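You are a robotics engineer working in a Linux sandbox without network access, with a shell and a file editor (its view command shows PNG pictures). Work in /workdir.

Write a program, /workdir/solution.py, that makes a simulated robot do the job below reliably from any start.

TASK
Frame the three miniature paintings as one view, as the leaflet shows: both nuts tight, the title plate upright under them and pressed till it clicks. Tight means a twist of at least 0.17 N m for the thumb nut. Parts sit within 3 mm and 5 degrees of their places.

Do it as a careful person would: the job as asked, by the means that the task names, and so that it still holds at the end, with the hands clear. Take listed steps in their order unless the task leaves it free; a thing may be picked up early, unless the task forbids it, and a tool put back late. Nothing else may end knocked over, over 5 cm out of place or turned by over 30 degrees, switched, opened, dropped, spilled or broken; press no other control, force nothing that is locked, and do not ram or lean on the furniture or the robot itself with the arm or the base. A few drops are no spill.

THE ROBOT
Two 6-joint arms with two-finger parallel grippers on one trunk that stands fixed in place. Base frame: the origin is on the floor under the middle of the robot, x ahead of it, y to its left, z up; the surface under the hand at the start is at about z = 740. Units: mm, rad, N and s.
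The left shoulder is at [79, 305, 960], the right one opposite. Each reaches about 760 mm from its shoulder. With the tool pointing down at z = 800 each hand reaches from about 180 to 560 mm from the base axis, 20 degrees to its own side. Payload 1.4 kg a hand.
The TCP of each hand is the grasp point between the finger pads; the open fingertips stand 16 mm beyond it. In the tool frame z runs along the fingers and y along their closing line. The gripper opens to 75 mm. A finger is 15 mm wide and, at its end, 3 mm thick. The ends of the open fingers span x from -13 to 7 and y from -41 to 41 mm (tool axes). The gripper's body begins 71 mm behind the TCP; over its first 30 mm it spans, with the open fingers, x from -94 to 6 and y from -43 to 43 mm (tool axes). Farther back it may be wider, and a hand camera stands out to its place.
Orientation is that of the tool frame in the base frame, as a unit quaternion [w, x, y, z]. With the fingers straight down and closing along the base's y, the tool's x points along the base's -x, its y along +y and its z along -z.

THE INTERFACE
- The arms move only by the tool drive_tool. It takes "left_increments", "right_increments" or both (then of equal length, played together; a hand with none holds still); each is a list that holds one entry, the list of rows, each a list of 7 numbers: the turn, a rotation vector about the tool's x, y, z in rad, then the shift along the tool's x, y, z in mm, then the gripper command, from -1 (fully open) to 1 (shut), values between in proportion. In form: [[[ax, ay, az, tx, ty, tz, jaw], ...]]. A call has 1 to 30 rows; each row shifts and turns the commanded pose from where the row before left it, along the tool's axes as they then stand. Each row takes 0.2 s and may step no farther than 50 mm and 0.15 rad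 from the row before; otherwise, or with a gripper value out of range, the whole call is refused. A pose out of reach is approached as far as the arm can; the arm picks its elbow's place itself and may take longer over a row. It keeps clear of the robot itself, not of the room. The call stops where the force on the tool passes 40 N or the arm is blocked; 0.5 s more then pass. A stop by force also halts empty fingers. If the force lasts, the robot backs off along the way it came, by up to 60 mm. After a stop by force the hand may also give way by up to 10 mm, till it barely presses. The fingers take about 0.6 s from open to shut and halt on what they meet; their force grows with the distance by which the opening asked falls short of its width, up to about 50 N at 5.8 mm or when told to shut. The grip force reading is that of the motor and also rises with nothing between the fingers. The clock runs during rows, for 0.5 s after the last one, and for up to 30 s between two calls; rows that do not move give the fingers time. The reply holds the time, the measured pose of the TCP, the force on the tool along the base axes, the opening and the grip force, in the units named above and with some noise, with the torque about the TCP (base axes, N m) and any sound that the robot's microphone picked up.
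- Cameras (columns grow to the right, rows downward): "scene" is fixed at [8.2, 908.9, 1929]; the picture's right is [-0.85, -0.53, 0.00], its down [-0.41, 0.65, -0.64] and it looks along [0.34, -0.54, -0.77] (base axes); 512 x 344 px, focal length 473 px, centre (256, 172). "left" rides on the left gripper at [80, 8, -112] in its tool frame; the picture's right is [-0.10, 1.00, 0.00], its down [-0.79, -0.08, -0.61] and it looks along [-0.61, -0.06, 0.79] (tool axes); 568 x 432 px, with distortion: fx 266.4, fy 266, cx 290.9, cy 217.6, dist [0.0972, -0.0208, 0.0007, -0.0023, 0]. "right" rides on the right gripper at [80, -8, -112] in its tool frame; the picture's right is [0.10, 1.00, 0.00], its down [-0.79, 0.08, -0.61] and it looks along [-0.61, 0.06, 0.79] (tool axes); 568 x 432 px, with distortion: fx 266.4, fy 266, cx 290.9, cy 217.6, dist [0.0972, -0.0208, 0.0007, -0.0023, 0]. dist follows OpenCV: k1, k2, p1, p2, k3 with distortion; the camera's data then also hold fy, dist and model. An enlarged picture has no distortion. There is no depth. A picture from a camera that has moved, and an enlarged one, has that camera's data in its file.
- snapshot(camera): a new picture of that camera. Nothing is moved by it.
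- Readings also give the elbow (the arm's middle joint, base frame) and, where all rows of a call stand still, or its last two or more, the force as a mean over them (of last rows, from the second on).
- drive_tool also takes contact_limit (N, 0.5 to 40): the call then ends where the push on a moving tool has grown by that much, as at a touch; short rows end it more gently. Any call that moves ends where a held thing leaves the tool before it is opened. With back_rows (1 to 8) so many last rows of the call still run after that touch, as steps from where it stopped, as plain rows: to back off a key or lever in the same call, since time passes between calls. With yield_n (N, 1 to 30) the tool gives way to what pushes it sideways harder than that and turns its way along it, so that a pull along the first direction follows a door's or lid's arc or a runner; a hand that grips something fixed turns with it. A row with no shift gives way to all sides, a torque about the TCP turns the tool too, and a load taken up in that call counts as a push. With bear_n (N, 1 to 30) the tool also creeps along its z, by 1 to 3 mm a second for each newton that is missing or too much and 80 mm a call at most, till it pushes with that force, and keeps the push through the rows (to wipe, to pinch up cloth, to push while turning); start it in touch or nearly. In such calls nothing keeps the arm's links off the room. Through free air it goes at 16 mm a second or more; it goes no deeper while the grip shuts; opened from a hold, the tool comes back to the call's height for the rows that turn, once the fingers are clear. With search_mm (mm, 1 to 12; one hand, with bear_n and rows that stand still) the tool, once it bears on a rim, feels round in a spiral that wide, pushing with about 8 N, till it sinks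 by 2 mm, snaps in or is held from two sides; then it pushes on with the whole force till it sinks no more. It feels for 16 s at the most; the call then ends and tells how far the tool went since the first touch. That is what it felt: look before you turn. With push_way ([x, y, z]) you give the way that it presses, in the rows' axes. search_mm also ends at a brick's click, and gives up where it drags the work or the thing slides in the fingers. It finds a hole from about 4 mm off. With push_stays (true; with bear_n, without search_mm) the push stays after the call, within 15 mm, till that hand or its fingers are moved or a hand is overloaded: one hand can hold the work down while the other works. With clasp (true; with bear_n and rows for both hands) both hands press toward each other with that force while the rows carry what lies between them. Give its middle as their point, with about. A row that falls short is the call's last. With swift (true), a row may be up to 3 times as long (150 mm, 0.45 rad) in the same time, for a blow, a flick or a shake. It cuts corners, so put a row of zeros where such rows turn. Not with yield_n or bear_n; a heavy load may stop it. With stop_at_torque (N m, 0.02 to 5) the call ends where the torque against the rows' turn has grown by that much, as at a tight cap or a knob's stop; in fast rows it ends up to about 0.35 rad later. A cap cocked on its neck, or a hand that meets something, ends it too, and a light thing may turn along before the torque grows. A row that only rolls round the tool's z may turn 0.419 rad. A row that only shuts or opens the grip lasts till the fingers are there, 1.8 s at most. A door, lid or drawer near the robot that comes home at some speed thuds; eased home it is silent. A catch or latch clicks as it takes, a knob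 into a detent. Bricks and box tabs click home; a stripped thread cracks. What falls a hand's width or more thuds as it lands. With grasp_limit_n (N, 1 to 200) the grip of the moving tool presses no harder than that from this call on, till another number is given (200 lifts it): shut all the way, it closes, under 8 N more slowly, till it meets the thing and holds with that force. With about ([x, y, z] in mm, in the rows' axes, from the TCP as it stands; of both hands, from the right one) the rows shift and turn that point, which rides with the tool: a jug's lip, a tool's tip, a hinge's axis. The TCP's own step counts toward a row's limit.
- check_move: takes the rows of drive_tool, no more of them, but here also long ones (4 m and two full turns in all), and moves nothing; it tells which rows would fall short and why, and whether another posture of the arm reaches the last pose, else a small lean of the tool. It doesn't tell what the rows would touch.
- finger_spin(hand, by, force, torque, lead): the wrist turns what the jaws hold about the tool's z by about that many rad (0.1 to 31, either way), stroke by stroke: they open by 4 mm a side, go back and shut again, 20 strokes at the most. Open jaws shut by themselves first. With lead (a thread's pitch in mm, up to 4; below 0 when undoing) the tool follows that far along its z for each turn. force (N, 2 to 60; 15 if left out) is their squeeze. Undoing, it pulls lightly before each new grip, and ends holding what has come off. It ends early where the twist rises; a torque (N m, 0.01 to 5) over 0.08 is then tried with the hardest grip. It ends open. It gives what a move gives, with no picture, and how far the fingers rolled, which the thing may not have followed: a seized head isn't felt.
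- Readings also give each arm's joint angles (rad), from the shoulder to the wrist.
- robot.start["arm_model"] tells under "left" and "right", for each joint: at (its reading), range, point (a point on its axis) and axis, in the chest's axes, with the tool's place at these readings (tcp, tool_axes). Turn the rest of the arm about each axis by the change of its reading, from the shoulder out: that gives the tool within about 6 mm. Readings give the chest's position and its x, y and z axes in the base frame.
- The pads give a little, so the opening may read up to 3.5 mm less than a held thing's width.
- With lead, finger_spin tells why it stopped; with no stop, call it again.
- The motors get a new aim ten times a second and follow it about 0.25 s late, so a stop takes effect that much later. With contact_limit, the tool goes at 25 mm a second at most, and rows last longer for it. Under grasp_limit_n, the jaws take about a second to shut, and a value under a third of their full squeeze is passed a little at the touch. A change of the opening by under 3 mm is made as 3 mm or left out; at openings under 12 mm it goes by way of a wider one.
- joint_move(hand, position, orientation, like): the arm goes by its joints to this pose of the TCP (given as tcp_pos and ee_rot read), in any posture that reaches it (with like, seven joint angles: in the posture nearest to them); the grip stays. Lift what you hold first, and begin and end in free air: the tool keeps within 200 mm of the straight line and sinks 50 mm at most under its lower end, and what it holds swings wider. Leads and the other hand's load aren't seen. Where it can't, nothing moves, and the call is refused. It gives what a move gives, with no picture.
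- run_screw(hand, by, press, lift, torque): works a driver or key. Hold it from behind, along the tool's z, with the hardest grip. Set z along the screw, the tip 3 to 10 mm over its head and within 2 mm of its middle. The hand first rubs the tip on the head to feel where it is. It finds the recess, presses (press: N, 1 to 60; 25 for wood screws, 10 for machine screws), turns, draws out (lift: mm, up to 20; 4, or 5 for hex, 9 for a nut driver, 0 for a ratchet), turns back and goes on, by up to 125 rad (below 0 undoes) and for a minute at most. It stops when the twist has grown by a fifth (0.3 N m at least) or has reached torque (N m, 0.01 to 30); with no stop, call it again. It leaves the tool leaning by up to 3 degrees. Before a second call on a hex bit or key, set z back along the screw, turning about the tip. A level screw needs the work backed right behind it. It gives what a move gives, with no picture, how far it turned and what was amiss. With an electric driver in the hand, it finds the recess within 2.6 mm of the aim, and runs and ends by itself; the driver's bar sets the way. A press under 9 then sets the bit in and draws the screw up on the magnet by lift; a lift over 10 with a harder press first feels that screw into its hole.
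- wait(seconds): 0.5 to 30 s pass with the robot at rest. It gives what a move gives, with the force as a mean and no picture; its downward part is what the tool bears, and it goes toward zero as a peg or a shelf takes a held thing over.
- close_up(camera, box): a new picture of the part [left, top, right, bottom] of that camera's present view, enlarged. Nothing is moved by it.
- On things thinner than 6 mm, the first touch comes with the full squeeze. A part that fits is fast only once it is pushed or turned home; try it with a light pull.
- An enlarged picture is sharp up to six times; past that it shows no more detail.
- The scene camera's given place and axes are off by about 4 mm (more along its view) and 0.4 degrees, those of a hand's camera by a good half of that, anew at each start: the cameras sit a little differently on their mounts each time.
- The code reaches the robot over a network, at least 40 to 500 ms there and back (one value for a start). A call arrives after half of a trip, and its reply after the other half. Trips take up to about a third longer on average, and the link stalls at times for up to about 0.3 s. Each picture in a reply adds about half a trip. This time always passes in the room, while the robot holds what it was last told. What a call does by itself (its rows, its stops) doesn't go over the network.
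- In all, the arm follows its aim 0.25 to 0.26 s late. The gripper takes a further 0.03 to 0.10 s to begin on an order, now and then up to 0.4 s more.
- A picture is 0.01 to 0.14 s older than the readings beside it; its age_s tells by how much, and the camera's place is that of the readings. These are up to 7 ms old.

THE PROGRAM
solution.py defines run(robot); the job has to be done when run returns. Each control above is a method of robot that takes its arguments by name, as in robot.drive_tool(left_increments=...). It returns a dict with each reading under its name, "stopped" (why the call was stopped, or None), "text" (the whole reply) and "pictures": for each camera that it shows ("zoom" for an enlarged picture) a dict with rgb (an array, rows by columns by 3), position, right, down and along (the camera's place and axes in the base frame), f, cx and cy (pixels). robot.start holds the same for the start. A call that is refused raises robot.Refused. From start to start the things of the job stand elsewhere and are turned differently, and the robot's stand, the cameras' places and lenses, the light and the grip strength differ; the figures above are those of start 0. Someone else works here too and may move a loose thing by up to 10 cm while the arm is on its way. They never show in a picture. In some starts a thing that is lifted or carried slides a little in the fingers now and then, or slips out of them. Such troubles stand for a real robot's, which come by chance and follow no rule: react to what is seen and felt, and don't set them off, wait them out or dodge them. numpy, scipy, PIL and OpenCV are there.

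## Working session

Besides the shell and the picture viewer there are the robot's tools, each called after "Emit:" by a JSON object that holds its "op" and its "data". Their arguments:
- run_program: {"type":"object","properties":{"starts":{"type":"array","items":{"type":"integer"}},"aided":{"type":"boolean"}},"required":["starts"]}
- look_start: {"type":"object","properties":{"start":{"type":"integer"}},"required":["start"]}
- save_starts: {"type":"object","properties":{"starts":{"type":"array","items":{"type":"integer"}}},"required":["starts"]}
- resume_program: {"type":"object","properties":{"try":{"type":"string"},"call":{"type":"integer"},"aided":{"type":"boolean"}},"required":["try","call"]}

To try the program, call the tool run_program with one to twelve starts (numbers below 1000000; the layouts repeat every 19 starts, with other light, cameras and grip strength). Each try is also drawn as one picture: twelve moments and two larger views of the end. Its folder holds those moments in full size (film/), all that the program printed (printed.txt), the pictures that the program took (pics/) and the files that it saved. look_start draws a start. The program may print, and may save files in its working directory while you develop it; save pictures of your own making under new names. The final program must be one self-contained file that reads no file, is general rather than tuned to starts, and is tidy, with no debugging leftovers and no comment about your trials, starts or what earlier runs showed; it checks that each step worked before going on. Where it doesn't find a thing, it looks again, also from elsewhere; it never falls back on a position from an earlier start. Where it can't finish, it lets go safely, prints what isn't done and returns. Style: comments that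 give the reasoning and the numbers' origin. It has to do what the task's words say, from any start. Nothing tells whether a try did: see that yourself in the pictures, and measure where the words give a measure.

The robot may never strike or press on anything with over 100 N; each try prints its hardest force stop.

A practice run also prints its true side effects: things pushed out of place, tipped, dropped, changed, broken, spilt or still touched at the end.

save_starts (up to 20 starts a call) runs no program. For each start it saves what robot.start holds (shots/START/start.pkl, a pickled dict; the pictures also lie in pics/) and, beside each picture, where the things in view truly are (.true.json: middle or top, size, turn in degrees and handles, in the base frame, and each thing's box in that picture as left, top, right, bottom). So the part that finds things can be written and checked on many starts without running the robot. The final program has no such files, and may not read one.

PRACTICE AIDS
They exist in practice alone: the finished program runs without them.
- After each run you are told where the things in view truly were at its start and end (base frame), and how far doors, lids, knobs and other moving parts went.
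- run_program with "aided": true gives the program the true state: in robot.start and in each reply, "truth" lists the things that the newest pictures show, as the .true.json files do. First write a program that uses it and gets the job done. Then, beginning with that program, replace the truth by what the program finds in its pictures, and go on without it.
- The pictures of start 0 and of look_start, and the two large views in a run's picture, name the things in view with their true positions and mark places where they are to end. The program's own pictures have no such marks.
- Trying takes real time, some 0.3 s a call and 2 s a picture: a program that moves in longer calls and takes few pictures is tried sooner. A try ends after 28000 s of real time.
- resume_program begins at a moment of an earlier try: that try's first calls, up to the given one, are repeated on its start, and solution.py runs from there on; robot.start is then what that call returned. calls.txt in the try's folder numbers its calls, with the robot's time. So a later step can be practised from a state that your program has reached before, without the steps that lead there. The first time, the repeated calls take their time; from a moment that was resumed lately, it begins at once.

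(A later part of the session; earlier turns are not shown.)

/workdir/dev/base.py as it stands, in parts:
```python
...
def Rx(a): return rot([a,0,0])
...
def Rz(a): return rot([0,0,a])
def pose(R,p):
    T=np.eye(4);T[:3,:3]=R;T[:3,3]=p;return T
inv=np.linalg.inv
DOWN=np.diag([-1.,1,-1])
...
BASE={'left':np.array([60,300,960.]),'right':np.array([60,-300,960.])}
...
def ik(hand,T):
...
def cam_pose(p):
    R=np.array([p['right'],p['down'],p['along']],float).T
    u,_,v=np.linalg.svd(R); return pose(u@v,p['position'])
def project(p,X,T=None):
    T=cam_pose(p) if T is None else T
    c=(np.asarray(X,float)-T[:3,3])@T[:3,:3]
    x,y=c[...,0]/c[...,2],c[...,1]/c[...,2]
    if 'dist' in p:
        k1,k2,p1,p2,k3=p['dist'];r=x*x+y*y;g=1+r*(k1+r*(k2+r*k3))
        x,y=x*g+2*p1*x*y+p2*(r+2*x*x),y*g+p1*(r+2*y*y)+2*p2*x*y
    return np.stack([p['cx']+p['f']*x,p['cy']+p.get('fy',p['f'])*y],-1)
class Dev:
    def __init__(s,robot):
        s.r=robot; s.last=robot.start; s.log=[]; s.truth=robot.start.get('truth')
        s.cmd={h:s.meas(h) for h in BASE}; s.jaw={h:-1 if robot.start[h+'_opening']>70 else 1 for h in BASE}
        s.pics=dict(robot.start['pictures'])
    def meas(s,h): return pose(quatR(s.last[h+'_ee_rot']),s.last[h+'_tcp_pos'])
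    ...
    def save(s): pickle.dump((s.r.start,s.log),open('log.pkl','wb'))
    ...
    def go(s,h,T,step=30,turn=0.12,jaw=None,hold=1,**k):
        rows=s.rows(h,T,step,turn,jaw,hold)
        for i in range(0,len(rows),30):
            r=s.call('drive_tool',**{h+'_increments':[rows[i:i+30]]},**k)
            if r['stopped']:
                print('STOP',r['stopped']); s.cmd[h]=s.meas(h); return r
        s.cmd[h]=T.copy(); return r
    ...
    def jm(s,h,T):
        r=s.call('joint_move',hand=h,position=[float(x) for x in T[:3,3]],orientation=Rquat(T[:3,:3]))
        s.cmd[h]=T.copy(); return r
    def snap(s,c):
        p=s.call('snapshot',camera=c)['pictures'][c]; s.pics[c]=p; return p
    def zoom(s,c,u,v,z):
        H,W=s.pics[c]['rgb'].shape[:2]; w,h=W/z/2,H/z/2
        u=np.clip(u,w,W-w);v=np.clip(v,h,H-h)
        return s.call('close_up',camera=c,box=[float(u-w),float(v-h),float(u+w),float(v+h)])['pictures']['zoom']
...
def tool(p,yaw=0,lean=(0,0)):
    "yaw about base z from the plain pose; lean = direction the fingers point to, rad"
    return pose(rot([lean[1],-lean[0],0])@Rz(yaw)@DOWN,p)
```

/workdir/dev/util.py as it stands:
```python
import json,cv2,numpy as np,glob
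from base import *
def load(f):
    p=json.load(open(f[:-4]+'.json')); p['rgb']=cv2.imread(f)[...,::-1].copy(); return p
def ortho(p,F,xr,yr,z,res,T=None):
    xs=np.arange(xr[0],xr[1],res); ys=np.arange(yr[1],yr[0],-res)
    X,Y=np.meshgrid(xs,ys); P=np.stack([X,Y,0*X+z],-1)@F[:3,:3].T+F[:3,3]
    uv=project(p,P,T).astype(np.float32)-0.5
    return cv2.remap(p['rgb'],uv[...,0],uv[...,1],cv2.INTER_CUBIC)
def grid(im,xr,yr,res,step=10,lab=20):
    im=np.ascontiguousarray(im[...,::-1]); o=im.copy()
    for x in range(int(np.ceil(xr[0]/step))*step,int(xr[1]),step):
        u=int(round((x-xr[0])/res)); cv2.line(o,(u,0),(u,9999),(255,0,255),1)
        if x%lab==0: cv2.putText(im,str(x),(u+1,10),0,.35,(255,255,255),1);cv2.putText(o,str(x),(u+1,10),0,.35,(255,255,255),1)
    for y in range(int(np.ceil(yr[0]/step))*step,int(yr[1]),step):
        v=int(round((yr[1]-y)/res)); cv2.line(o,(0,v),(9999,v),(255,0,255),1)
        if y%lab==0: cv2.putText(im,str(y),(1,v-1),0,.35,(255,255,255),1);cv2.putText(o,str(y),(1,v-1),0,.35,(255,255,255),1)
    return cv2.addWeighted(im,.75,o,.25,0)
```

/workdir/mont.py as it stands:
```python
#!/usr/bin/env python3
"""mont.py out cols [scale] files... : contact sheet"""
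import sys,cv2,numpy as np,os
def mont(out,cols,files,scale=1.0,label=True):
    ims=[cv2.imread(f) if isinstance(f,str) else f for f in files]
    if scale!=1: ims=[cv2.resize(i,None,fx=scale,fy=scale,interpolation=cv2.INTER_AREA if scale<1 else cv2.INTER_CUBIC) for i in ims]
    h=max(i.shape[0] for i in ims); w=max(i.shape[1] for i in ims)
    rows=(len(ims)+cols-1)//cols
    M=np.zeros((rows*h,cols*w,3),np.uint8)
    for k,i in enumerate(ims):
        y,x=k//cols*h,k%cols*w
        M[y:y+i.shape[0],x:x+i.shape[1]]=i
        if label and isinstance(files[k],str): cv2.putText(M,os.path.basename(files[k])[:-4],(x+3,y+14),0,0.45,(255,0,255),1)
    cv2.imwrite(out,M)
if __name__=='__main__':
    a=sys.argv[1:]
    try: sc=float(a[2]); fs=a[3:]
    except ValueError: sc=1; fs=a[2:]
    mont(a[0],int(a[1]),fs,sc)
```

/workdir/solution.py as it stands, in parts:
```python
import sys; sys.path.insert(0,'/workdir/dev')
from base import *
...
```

Emit:
{"op": "run_program", "data": {"starts": [2,6,7], "aided": true}}

```text
start 2: the program crashed; ended at 3 s after 3 calls; force stops 0; side effects: none; picture: runs/006_start2/film.png
truly, at the start (base frame, mm): miniature painting middle [481.0, 230.0, 748.0], turned 11.0 degrees; miniature painting middle [700.0, -247.0, 748.0], turned 114.0 degrees; miniature painting middle [320.0, 52.0, 748.0], turned -130.0 degrees; marked long frame rail middle [762.0, -480.0, 750.0], turned -93.0 degrees; long frame rail middle [734.0, 266.0, 750.0], turned -42.0 degrees; short frame rail middle [560.0, 195.0, 750.0], turned -100.0 degrees; short frame rail middle [446.0, -357.0, 750.0], turned 2.0 degrees; thumb nut middle [583.0, 369.0, 747.0], turned -173.0 degrees; thumb nut middle [576.0, 322.0, 747.0], turned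 32.0 degrees; title plate middle [355.0, -464.0, 755.0], turned -67.0 degrees; plate rest middle [355.0, -464.0, 748.0], turned -67.0 degrees; backing board middle [530.0, -100.0, 767.0], turned -90.0 degrees
truly, at the end (base frame, mm): miniature painting middle [481.0, 230.0, 748.0], turned 11.0 degrees; miniature painting middle [700.0, -247.0, 748.0], turned 114.0 degrees; miniature painting middle [320.0, 52.0, 748.0], turned -130.0 degrees; marked long frame rail middle [762.0, -480.0, 750.0], turned -93.0 degrees; long frame rail middle [734.0, 266.0, 750.0], turned -42.0 degrees; short frame rail middle [560.0, 195.0, 750.0], turned -100.0 degrees; short frame rail middle [446.0, -357.0, 750.0], turned 2.0 degrees; thumb nut middle [583.0, 369.0, 747.0], turned -173.0 degrees; thumb nut middle [576.0, 322.0, 747.0], turned 32.0 degrees; title plate middle [355.0, -464.0, 755.0], turned -67.0 degrees; plate rest middle [355.0, -464.0, 748.0], turned -67.0 degrees
Traceback (most recent call last):
  File "solution.py", line 10, in run
    B=[t for t in d.truth if t['name']=='backing board'][0]['centre']; print(B)
      ~~~~~~~~~~~~~~~~~~~~~~~~~~~~~~~~~~~~~~~~~~~~~~~~~~^^^
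IndexError: list index out of range

start 6: the program crashed; ended at 5 s after 3 calls; force stops 0; side effects: none; picture: runs/006_start6/film.png
truly, at the start (base frame, mm): miniature painting middle [297.0, 70.0, 748.0], turned 145.0 degrees; miniature painting middle [250.0, -362.0, 748.0], turned 68.0 degrees; miniature painting middle [612.0, 150.0, 748.0], turned 4.0 degrees; marked long frame rail middle [528.0, -493.0, 750.0], turned 87.0 degrees; long frame rail middle [694.0, 397.0, 750.0], turned -99.0 degrees; short frame rail middle [577.0, 326.0, 750.0], turned -80.0 degrees; short frame rail middle [617.0, -408.0, 750.0], turned -108.0 degrees; thumb nut middle [299.0, 359.0, 747.0], turned -127.0 degrees; thumb nut middle [339.0, 239.0, 747.0], turned -166.0 degrees; title plate middle [469.0, -352.0, 755.0], turned -94.0 degrees; backing board middle [480.0, -50.0, 767.0], turned -90.0 degrees; plate rest middle [469.0, -352.0, 748.0], turned -94.0 degrees
truly, at the end (base frame, mm): miniature painting middle [297.0, 70.0, 748.0], turned 145.0 degrees; miniature painting middle [250.0, -362.0, 748.0], turned 68.0 degrees; miniature painting middle [612.0, 150.0, 748.0], turned 4.0 degrees; marked long frame rail middle [528.0, -493.0, 750.0], turned 87.0 degrees; long frame rail middle [694.0, 397.0, 750.0], turned -99.0 degrees; short frame rail middle [577.0, 326.0, 750.0], turned -80.0 degrees; short frame rail middle [617.0, -408.0, 750.0], turned -108.0 degrees; thumb nut middle [299.0, 359.0, 747.0], turned -127.0 degrees; thumb nut middle [339.0, 239.0, 747.0], turned -166.0 degrees; title plate middle [469.0, -352.0, 755.0], turned -94.0 degrees; plate rest middle [469.0, -352.0, 748.0], turned -94.0 degrees
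Traceback (most recent call last):
  File "solution.py", line 10, in run
    B=[t for t in d.truth if t['name']=='backing board'][0]['centre']; print(B)
      ~~~~~~~~~~~~~~~~~~~~~~~~~~~~~~~~~~~~~~~~~~~~~~~~~~^^^
IndexError: list index out of range

start 7: the program crashed; ended at 4 s after 3 calls; force stops 0; side effects: none; picture: runs/006_start7/film.png
truly, at the start (base frame, mm): miniature painting middle [341.0, -60.0, 748.0], turned -127.0 degrees; miniature painting middle [337.0, -261.0, 748.0], turned -37.0 degrees; miniature painting middle [383.0, 50.0, 748.0], turned -148.0 degrees; marked long frame rail middle [598.0, -677.0, 750.0], turned -62.0 degrees; long frame rail middle [679.0, 174.0, 750.0], turned 64.0 degrees; short frame rail middle [322.0, 144.0, 750.0], turned -5.0 degrees; short frame rail middle [531.0, -462.0, 750.0], turned 5.0 degrees; thumb nut middle [627.0, -79.0, 747.0], turned 29.0 degrees; thumb nut middle [515.0, 102.0, 747.0], turned -77.0 degrees; title plate middle [312.0, -541.0, 755.0], turned -74.0 degrees; backing board middle [480.0, -200.0, 767.0], turned -90.0 degrees; plate rest middle [312.0, -541.0, 748.0], turned -74.0 degrees; leaflet middle [795.0, -272.0, 873.0], turned -93.0 degrees
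truly, at the end (base frame, mm): miniature painting middle [341.0, -60.0, 748.0], turned -127.0 degrees; miniature painting middle [337.0, -261.0, 748.0], turned -37.0 degrees; miniature painting middle [383.0, 50.0, 748.0], turned -148.0 degrees; marked long frame rail middle [598.0, -677.0, 750.0], turned -62.0 degrees; long frame rail middle [679.0, 174.0, 750.0], turned 64.0 degrees; short frame rail middle [322.0, 144.0, 750.0], turned -5.0 degrees; short frame rail middle [531.0, -462.0, 750.0], turned 5.0 degrees; thumb nut middle [627.0, -79.0, 747.0], turned 29.0 degrees; thumb nut middle [515.0, 102.0, 747.0], turned -77.0 degrees; title plate middle [312.0, -541.0, 755.0], turned -74.0 degrees; plate rest middle [312.0, -541.0, 748.0], turned -74.0 degrees
Traceback (most recent call last):
  File "solution.py", line 10, in run
    B=[t for t in d.truth if t['name']=='backing board'][0]['centre']; print(B)
      ~~~~~~~~~~~~~~~~~~~~~~~~~~~~~~~~~~~~~~~~~~~~~~~~~~^^^
IndexError: list index out of range
```

```bash
cd /workdir; ls runs; ./mont.py v/a.png 4 0.8 $(ls runs/*_start6/pics/*.png | tail -n +4 | head -16)
```

```text
002_start1
003_start2
004_start2
005_start2
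006_start2
006_start6
006_start7
```

```bash
cd /workdir; sed -i "s/for t in d.truth if/for t in robot.start['truth'] if/" solution.py
```

```text
(no output)
```

Emit:
{"op": "run_program", "data": {"starts": [2,6,7], "aided": true}}

```text
start 2: the program ran to its end; ended at 100 s after 120 calls; force stops 0; side effects: none; picture: runs/007_start2/film.png
truly, at the start (base frame, mm): miniature painting middle [481.0, 230.0, 748.0], turned 11.0 degrees; miniature painting middle [700.0, -247.0, 748.0], turned 114.0 degrees; miniature painting middle [320.0, 52.0, 748.0], turned -130.0 degrees; marked long frame rail middle [762.0, -480.0, 750.0], turned -93.0 degrees; long frame rail middle [734.0, 266.0, 750.0], turned -42.0 degrees; short frame rail middle [560.0, 195.0, 750.0], turned -100.0 degrees; short frame rail middle [446.0, -357.0, 750.0], turned 2.0 degrees; thumb nut middle [583.0, 369.0, 747.0], turned -173.0 degrees; thumb nut middle [576.0, 322.0, 747.0], turned 32.0 degrees; title plate middle [355.0, -464.0, 755.0], turned -67.0 degrees; plate rest middle [355.0, -464.0, 748.0], turned -67.0 degrees; backing board middle [530.0, -100.0, 767.0], turned -90.0 degrees
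truly, at the end (base frame, mm): miniature painting middle [481.0, 230.0, 748.0], turned 11.0 degrees; miniature painting middle [700.0, -247.0, 748.0], turned 114.0 degrees; miniature painting middle [320.0, 52.0, 748.0], turned -130.0 degrees; marked long frame rail middle [762.0, -480.0, 750.0], turned -93.0 degrees; long frame rail middle [734.0, 266.0, 750.0], turned -42.0 degrees; short frame rail middle [560.0, 195.0, 750.0], turned -100.0 degrees; short frame rail middle [446.0, -357.0, 750.0], turned 2.0 degrees; thumb nut middle [583.0, 369.0, 747.0], turned -173.0 degrees; thumb nut middle [576.0, 322.0, 747.0], turned 32.0 degrees; title plate middle [355.0, -464.0, 755.0], turned -67.0 degrees; plate rest middle [355.0, -464.0, 748.0], turned -67.0 degrees
[530.0, -100.0, 767.0]

start 6: the program ran to its end; ended at 128 s after 120 calls; force stops 0; side effects: none; picture: runs/007_start6/film.png
truly, at the start (base frame, mm): miniature painting middle [297.0, 70.0, 748.0], turned 145.0 degrees; miniature painting middle [250.0, -362.0, 748.0], turned 68.0 degrees; miniature painting middle [612.0, 150.0, 748.0], turned 4.0 degrees; marked long frame rail middle [528.0, -493.0, 750.0], turned 87.0 degrees; long frame rail middle [694.0, 397.0, 750.0], turned -99.0 degrees; short frame rail middle [577.0, 326.0, 750.0], turned -80.0 degrees; short frame rail middle [617.0, -408.0, 750.0], turned -108.0 degrees; thumb nut middle [299.0, 359.0, 747.0], turned -127.0 degrees; thumb nut middle [339.0, 239.0, 747.0], turned -166.0 degrees; title plate middle [469.0, -352.0, 755.0], turned -94.0 degrees; backing board middle [480.0, -50.0, 767.0], turned -90.0 degrees; plate rest middle [469.0, -352.0, 748.0], turned -94.0 degrees
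truly, at the end (base frame, mm): miniature painting middle [297.0, 70.0, 748.0], turned 145.0 degrees; miniature painting middle [250.0, -362.0, 748.0], turned 68.0 degrees; miniature painting middle [612.0, 150.0, 748.0], turned 4.0 degrees; marked long frame rail middle [528.0, -493.0, 750.0], turned 87.0 degrees; long frame rail middle [694.0, 397.0, 750.0], turned -99.0 degrees; short frame rail middle [577.0, 326.0, 750.0], turned -80.0 degrees; short frame rail middle [617.0, -408.0, 750.0], turned -108.0 degrees; thumb nut middle [299.0, 359.0, 747.0], turned -127.0 degrees; thumb nut middle [339.0, 239.0, 747.0], turned -166.0 degrees; title plate middle [469.0, -352.0, 755.0], turned -94.0 degrees; plate rest middle [469.0, -352.0, 748.0], turned -94.0 degrees
[480.0, -50.0, 767.0]

start 7: the program ran to its end; ended at 119 s after 120 calls; force stops 0; side effects: none; picture: runs/007_start7/film.png
truly, at the start (base frame, mm): miniature painting middle [341.0, -60.0, 748.0], turned -127.0 degrees; miniature painting middle [337.0, -261.0, 748.0], turned -37.0 degrees; miniature painting middle [383.0, 50.0, 748.0], turned -148.0 degrees; marked long frame rail middle [598.0, -677.0, 750.0], turned -62.0 degrees; long frame rail middle [679.0, 174.0, 750.0], turned 64.0 degrees; short frame rail middle [322.0, 144.0, 750.0], turned -5.0 degrees; short frame rail middle [531.0, -462.0, 750.0], turned 5.0 degrees; thumb nut middle [627.0, -79.0, 747.0], turned 29.0 degrees; thumb nut middle [515.0, 102.0, 747.0], turned -77.0 degrees; title plate middle [312.0, -541.0, 755.0], turned -74.0 degrees; backing board middle [480.0, -200.0, 767.0], turned -90.0 degrees; plate rest middle [312.0, -541.0, 748.0], turned -74.0 degrees; leaflet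 middle [795.0, -272.0, 873.0], turned -93.0 degrees
truly, at the end (base frame, mm): miniature painting middle [337.0, -261.0, 748.0], turned -37.0 degrees; marked long frame rail middle [598.0, -677.0, 750.0], turned -62.0 degrees; long frame rail middle [679.0, 174.0, 750.0], turned 64.0 degrees; short frame rail middle [322.0, 144.0, 750.0], turned -5.0 degrees; short frame rail middle [531.0, -462.0, 750.0], turned 5.0 degrees; thumb nut middle [627.0, -79.0, 747.0], turned 29.0 degrees; title plate middle [312.0, -541.0, 755.0], turned -74.0 degrees; plate rest middle [312.0, -541.0, 748.0], turned -74.0 degrees
[480.0, -200.0, 767.0]
```

```bash
cd /workdir; ./mont.py v/a.png 4 0.8 $(ls runs/007_start6/pics/*.png | tail -n +4 | head -16)
```

```text
(no output)
```

View /workdir/v/a.png

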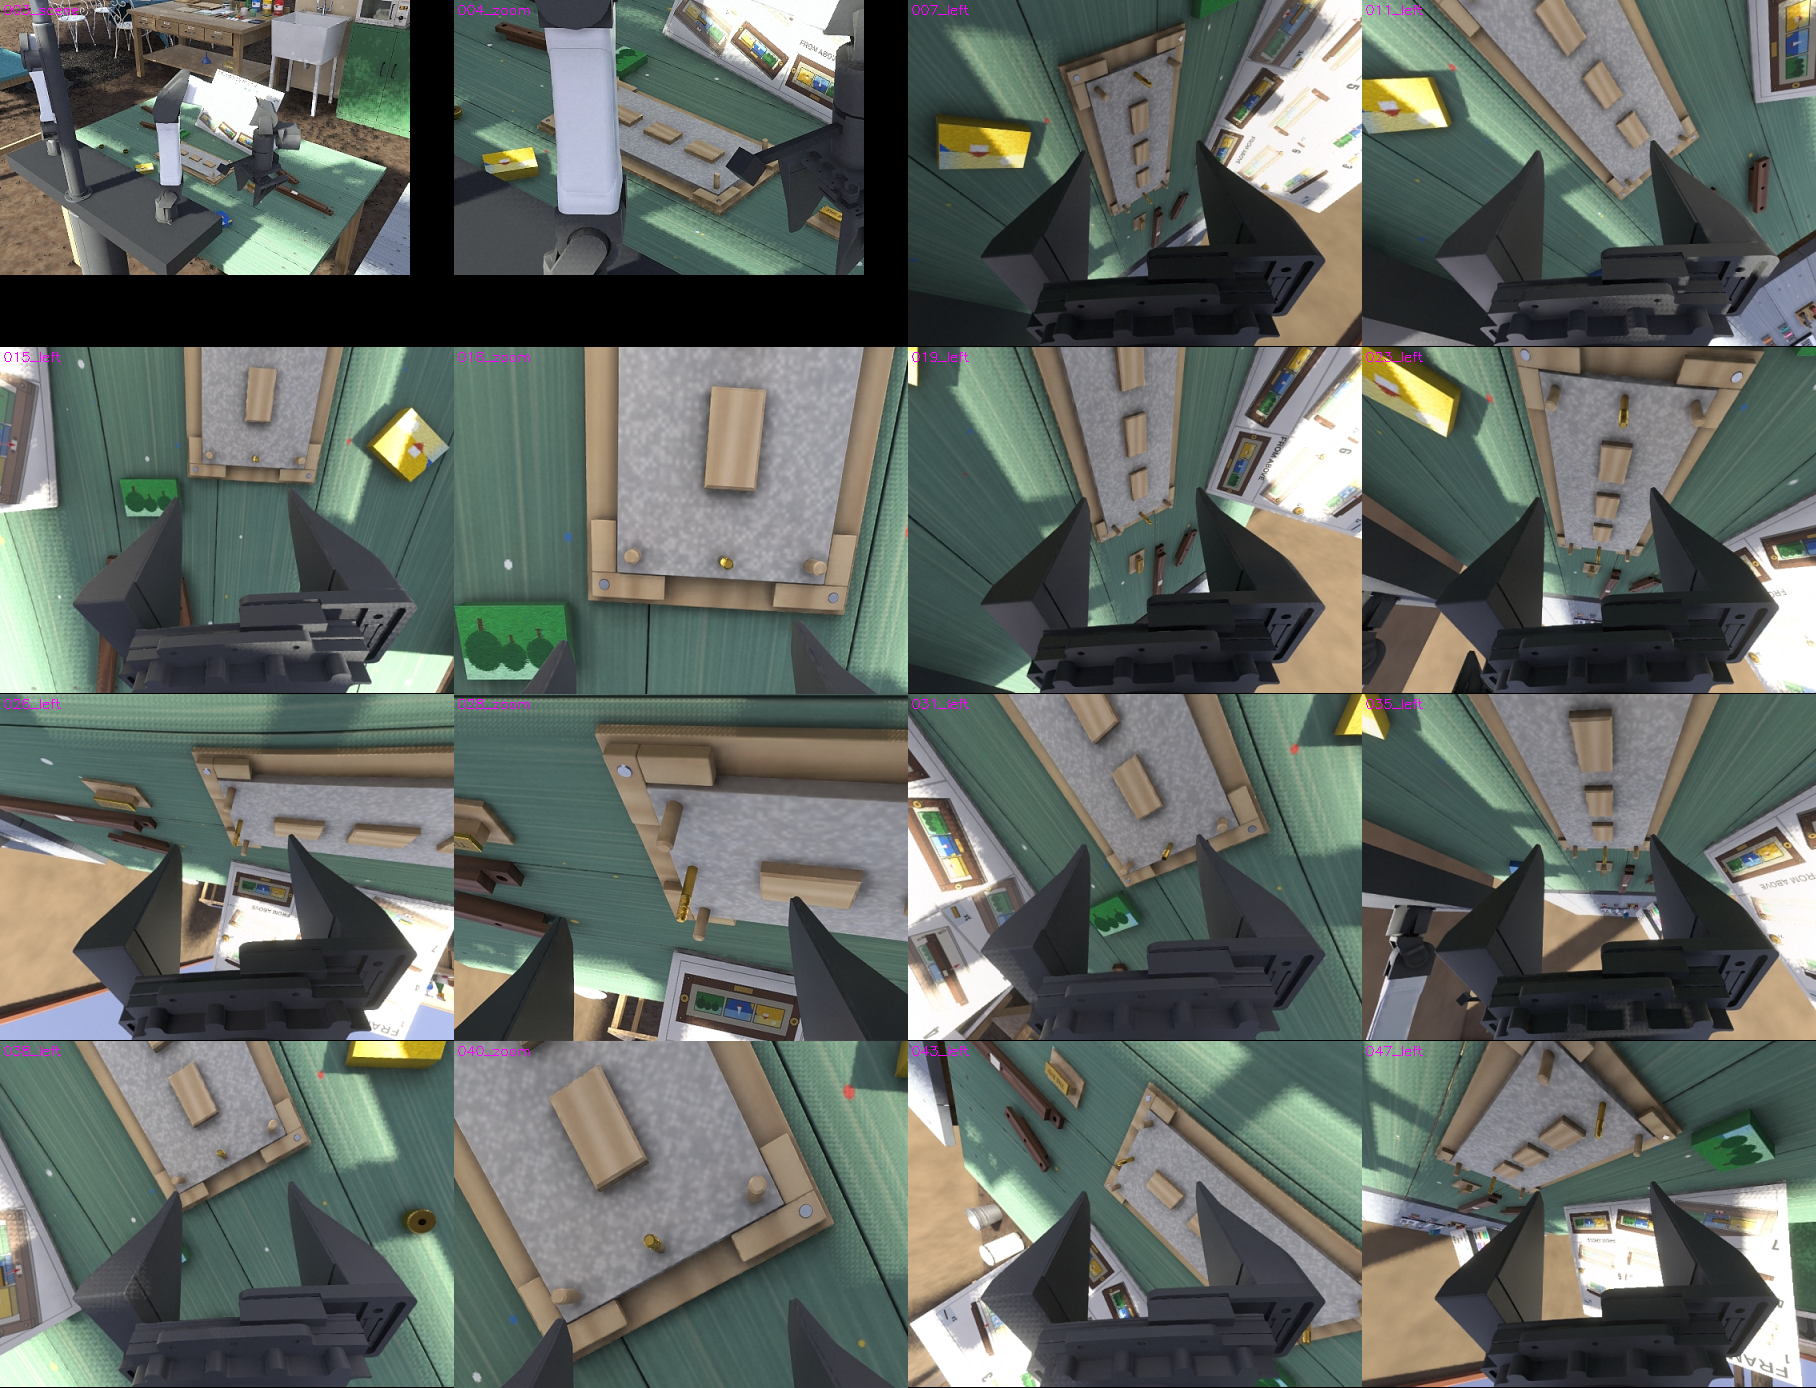

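```bash
cd /workdir; ls runs/007_start2/pics/*.png | tail -n +22 | xargs -n1 basename | tr '\n' ' '; cat > /tmp/t.py <<'E'
import sys; sys.path.insert(0,'/workdir/dev')
from util import *
st,log=pickle.load(open('runs/007_start2/log.pkl','rb'))
ims=[]
for n,k,r,last in log[-13:]:
    if n=='snapshot':
        print(last['right_opening']); im=r['pictures']['right']['rgb']
        im=((im/255.)**0.6*255).astype(np.uint8)[160:432]
        im=cv2.resize(im,None,fx=1.6,fy=1.6,interpolation=cv2.INTER_CUBIC)[...,::-1].copy()
        for u in range(0,568,50): cv2.line(im,(int(u*1.6),0),(int(u*1.6),8),(255,0,255)); cv2.putText(im,str(u),(int(u*1.6),20),0,.35,(255,0,255))
        ims.append(im)
cv2.imwrite('v/a.png',np.vstack([np.hstack(ims[:2]),np.hstack(ims[2:])]))
E
python3 /tmp/t.py
```

```text
053_left.png 057_left.png 060_left.png 061_zoom.png 064_left.png 066_left.png 068_left.png 069_zoom.png 074_right.png 077_right.png 081_right.png 082_zoom.png 085_right.png 089_right.png 092_right.png 093_zoom.png 097_right.png 100_right.png 104_right.png 105_zoom.png 108_right.png 112_right.png 115_right.png 116_zoom.png 120_right.png 123_right.png 127_right.png 128_zoom.png 130_right.png 132_right.png 135_right.png 136_zoom.png 75.1
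75.1
53.1
29.9
0.0Traceback (most recent call last):
  File "/tmp/t.py", line 12, in <module>
    cv2.imwrite('v/a.png',np.vstack([np.hstack(ims[:2]),np.hstack(ims[2:])]))
                          ~~~~~~~~~^^^^^^^^^^^^^^^^^^^^^^^^^^^^^^^^^^^^^^^^^
    return _nx.concatenate(arrs, 0, dtype=dtype, casting=casting)
           ~~~~~~~~~~~~~~~^^^^^^^^^^^^^^^^^^^^^^^^^^^^^^^^^^^^^^^
ValueError: all the input array dimensions except for the concatenation axis must match exactly, but along dimension 1, the array at index 0 has size 1818 and the array at index 1 has size 2727
```

View /workdir/v/a.png

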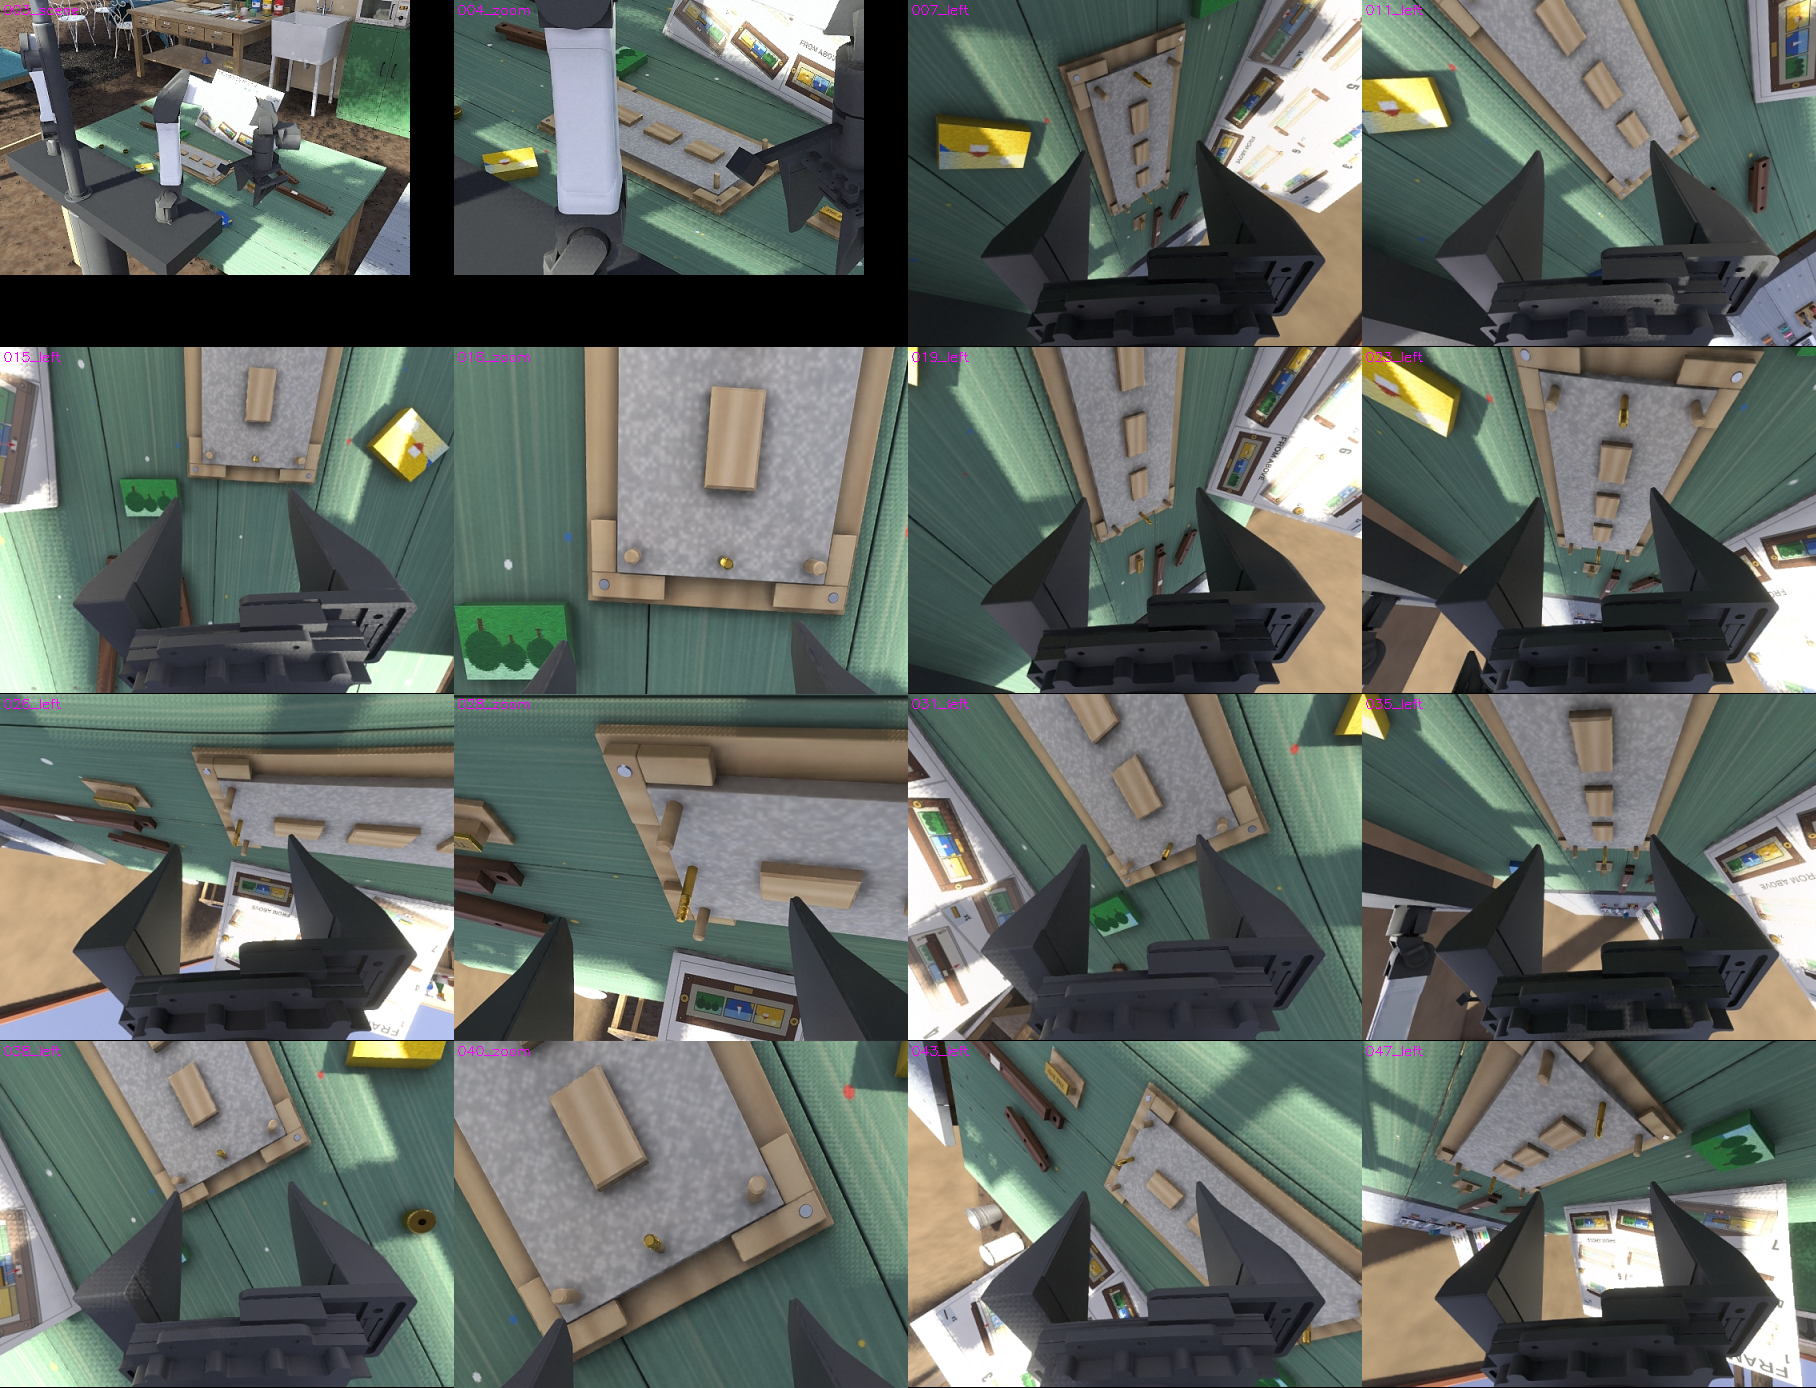

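```bash
cd /workdir; sed -i 's/log\[-13:\]/log[-11:]/' /tmp/t.py; python3 /tmp/t.py; cat > solution.py <<'E'
import sys; sys.path.insert(0,'/workdir/dev')
from base import *
def run(robot):
    d=Dev(robot)
    d.mount={h:inv(d.meas(h))@cam_pose(d.pics[h]) for h in BASE}
    try:
        # left camera looks level toward -y at the right gripper
        L=pose(Rx(-55*D)@Rz(-90*D)@DOWN,[330,40,900]); print(ik('left',L))
        d.jm('left',L); d.go('left',L)
        for yaw,j in ((0,-1),(90,-1),(90,0.2),(135,1)):
            T=tool([330,-170,950],yaw*D); print(ik('right',T))
            d.go('right',T,jaw=j,hold=4)
            p=d.snap('left')
            d.zoom('left',*project(p,[330,-170,990]),2)
            d.zoom('left',*project(p,[330,-170,960]),6)
    finally: d.save()
E
```

```text
75.1
53.1
29.9
0.0
```

Emit:
{"op": "run_program", "data": {"starts": [2]}}

```text
start 2: the program ran to its end; ended at 18 s after 18 calls; force stops 0; side effects: none; picture: runs/008_start2/film.png
truly, at the start (base frame, mm): miniature painting middle [481.0, 230.0, 748.0], turned 11.0 degrees; miniature painting middle [700.0, -247.0, 748.0], turned 114.0 degrees; miniature painting middle [320.0, 52.0, 748.0], turned -130.0 degrees; marked long frame rail middle [762.0, -480.0, 750.0], turned -93.0 degrees; long frame rail middle [734.0, 266.0, 750.0], turned -42.0 degrees; short frame rail middle [560.0, 195.0, 750.0], turned -100.0 degrees; short frame rail middle [446.0, -357.0, 750.0], turned 2.0 degrees; thumb nut middle [583.0, 369.0, 747.0], turned -173.0 degrees; thumb nut middle [576.0, 322.0, 747.0], turned 32.0 degrees; title plate middle [355.0, -464.0, 755.0], turned -67.0 degrees; plate rest middle [355.0, -464.0, 748.0], turned -67.0 degrees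; backing board middle [530.0, -100.0, 767.0], turned -90.0 degrees
truly, at the end (base frame, mm): miniature painting middle [481.0, 230.0, 748.0], turned 11.0 degrees; miniature painting middle [700.0, -247.0, 748.0], turned 114.0 degrees; miniature painting middle [320.0, 52.0, 748.0], turned -130.0 degrees; marked long frame rail middle [762.0, -480.0, 750.0], turned -93.0 degrees; long frame rail middle [734.0, 266.0, 750.0], turned -42.0 degrees; short frame rail middle [560.0, 195.0, 750.0], turned -100.0 degrees; short frame rail middle [446.0, -357.0, 750.0], turned 2.0 degrees; thumb nut middle [583.0, 369.0, 747.0], turned -173.0 degrees; thumb nut middle [576.0, 322.0, 747.0], turned 32.0 degrees; title plate middle [355.0, -464.0, 755.0], turned -67.0 degrees; backing board middle [530.0, -100.0, 767.0], turned -90.0 degrees; plate rest middle [355.0, -464.0, 748.0], turned -67.0 degrees
(array([ 0.5 ,  0.11,  0.  ,  2.24,  0.19,  0.77, -0.8 ]), np.float64(279.65358603818095))
(array([0.39, 0.26, 0.  , 1.64, 1.23, 1.57, 0.39]), np.float64(394.132222767461))
(array([ 0.57,  0.19,  0.  ,  1.73,  1.22,  1.57, -1.  ]), np.float64(379.164451838841))
(array([ 0.57,  0.19,  0.  ,  1.73,  1.22,  1.57, -1.  ]), np.float64(379.164451838841))
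(array([ 0.59,  0.07,  0.  ,  1.87,  1.2 ,  1.57, -1.76]), np.float64(353.46421231731915))
```

```bash
cd /workdir; ./mont.py v/b.png 3 $(ls runs/008_start2/pics/*.png | tail -n +4 )
```

```text
(no output)
```

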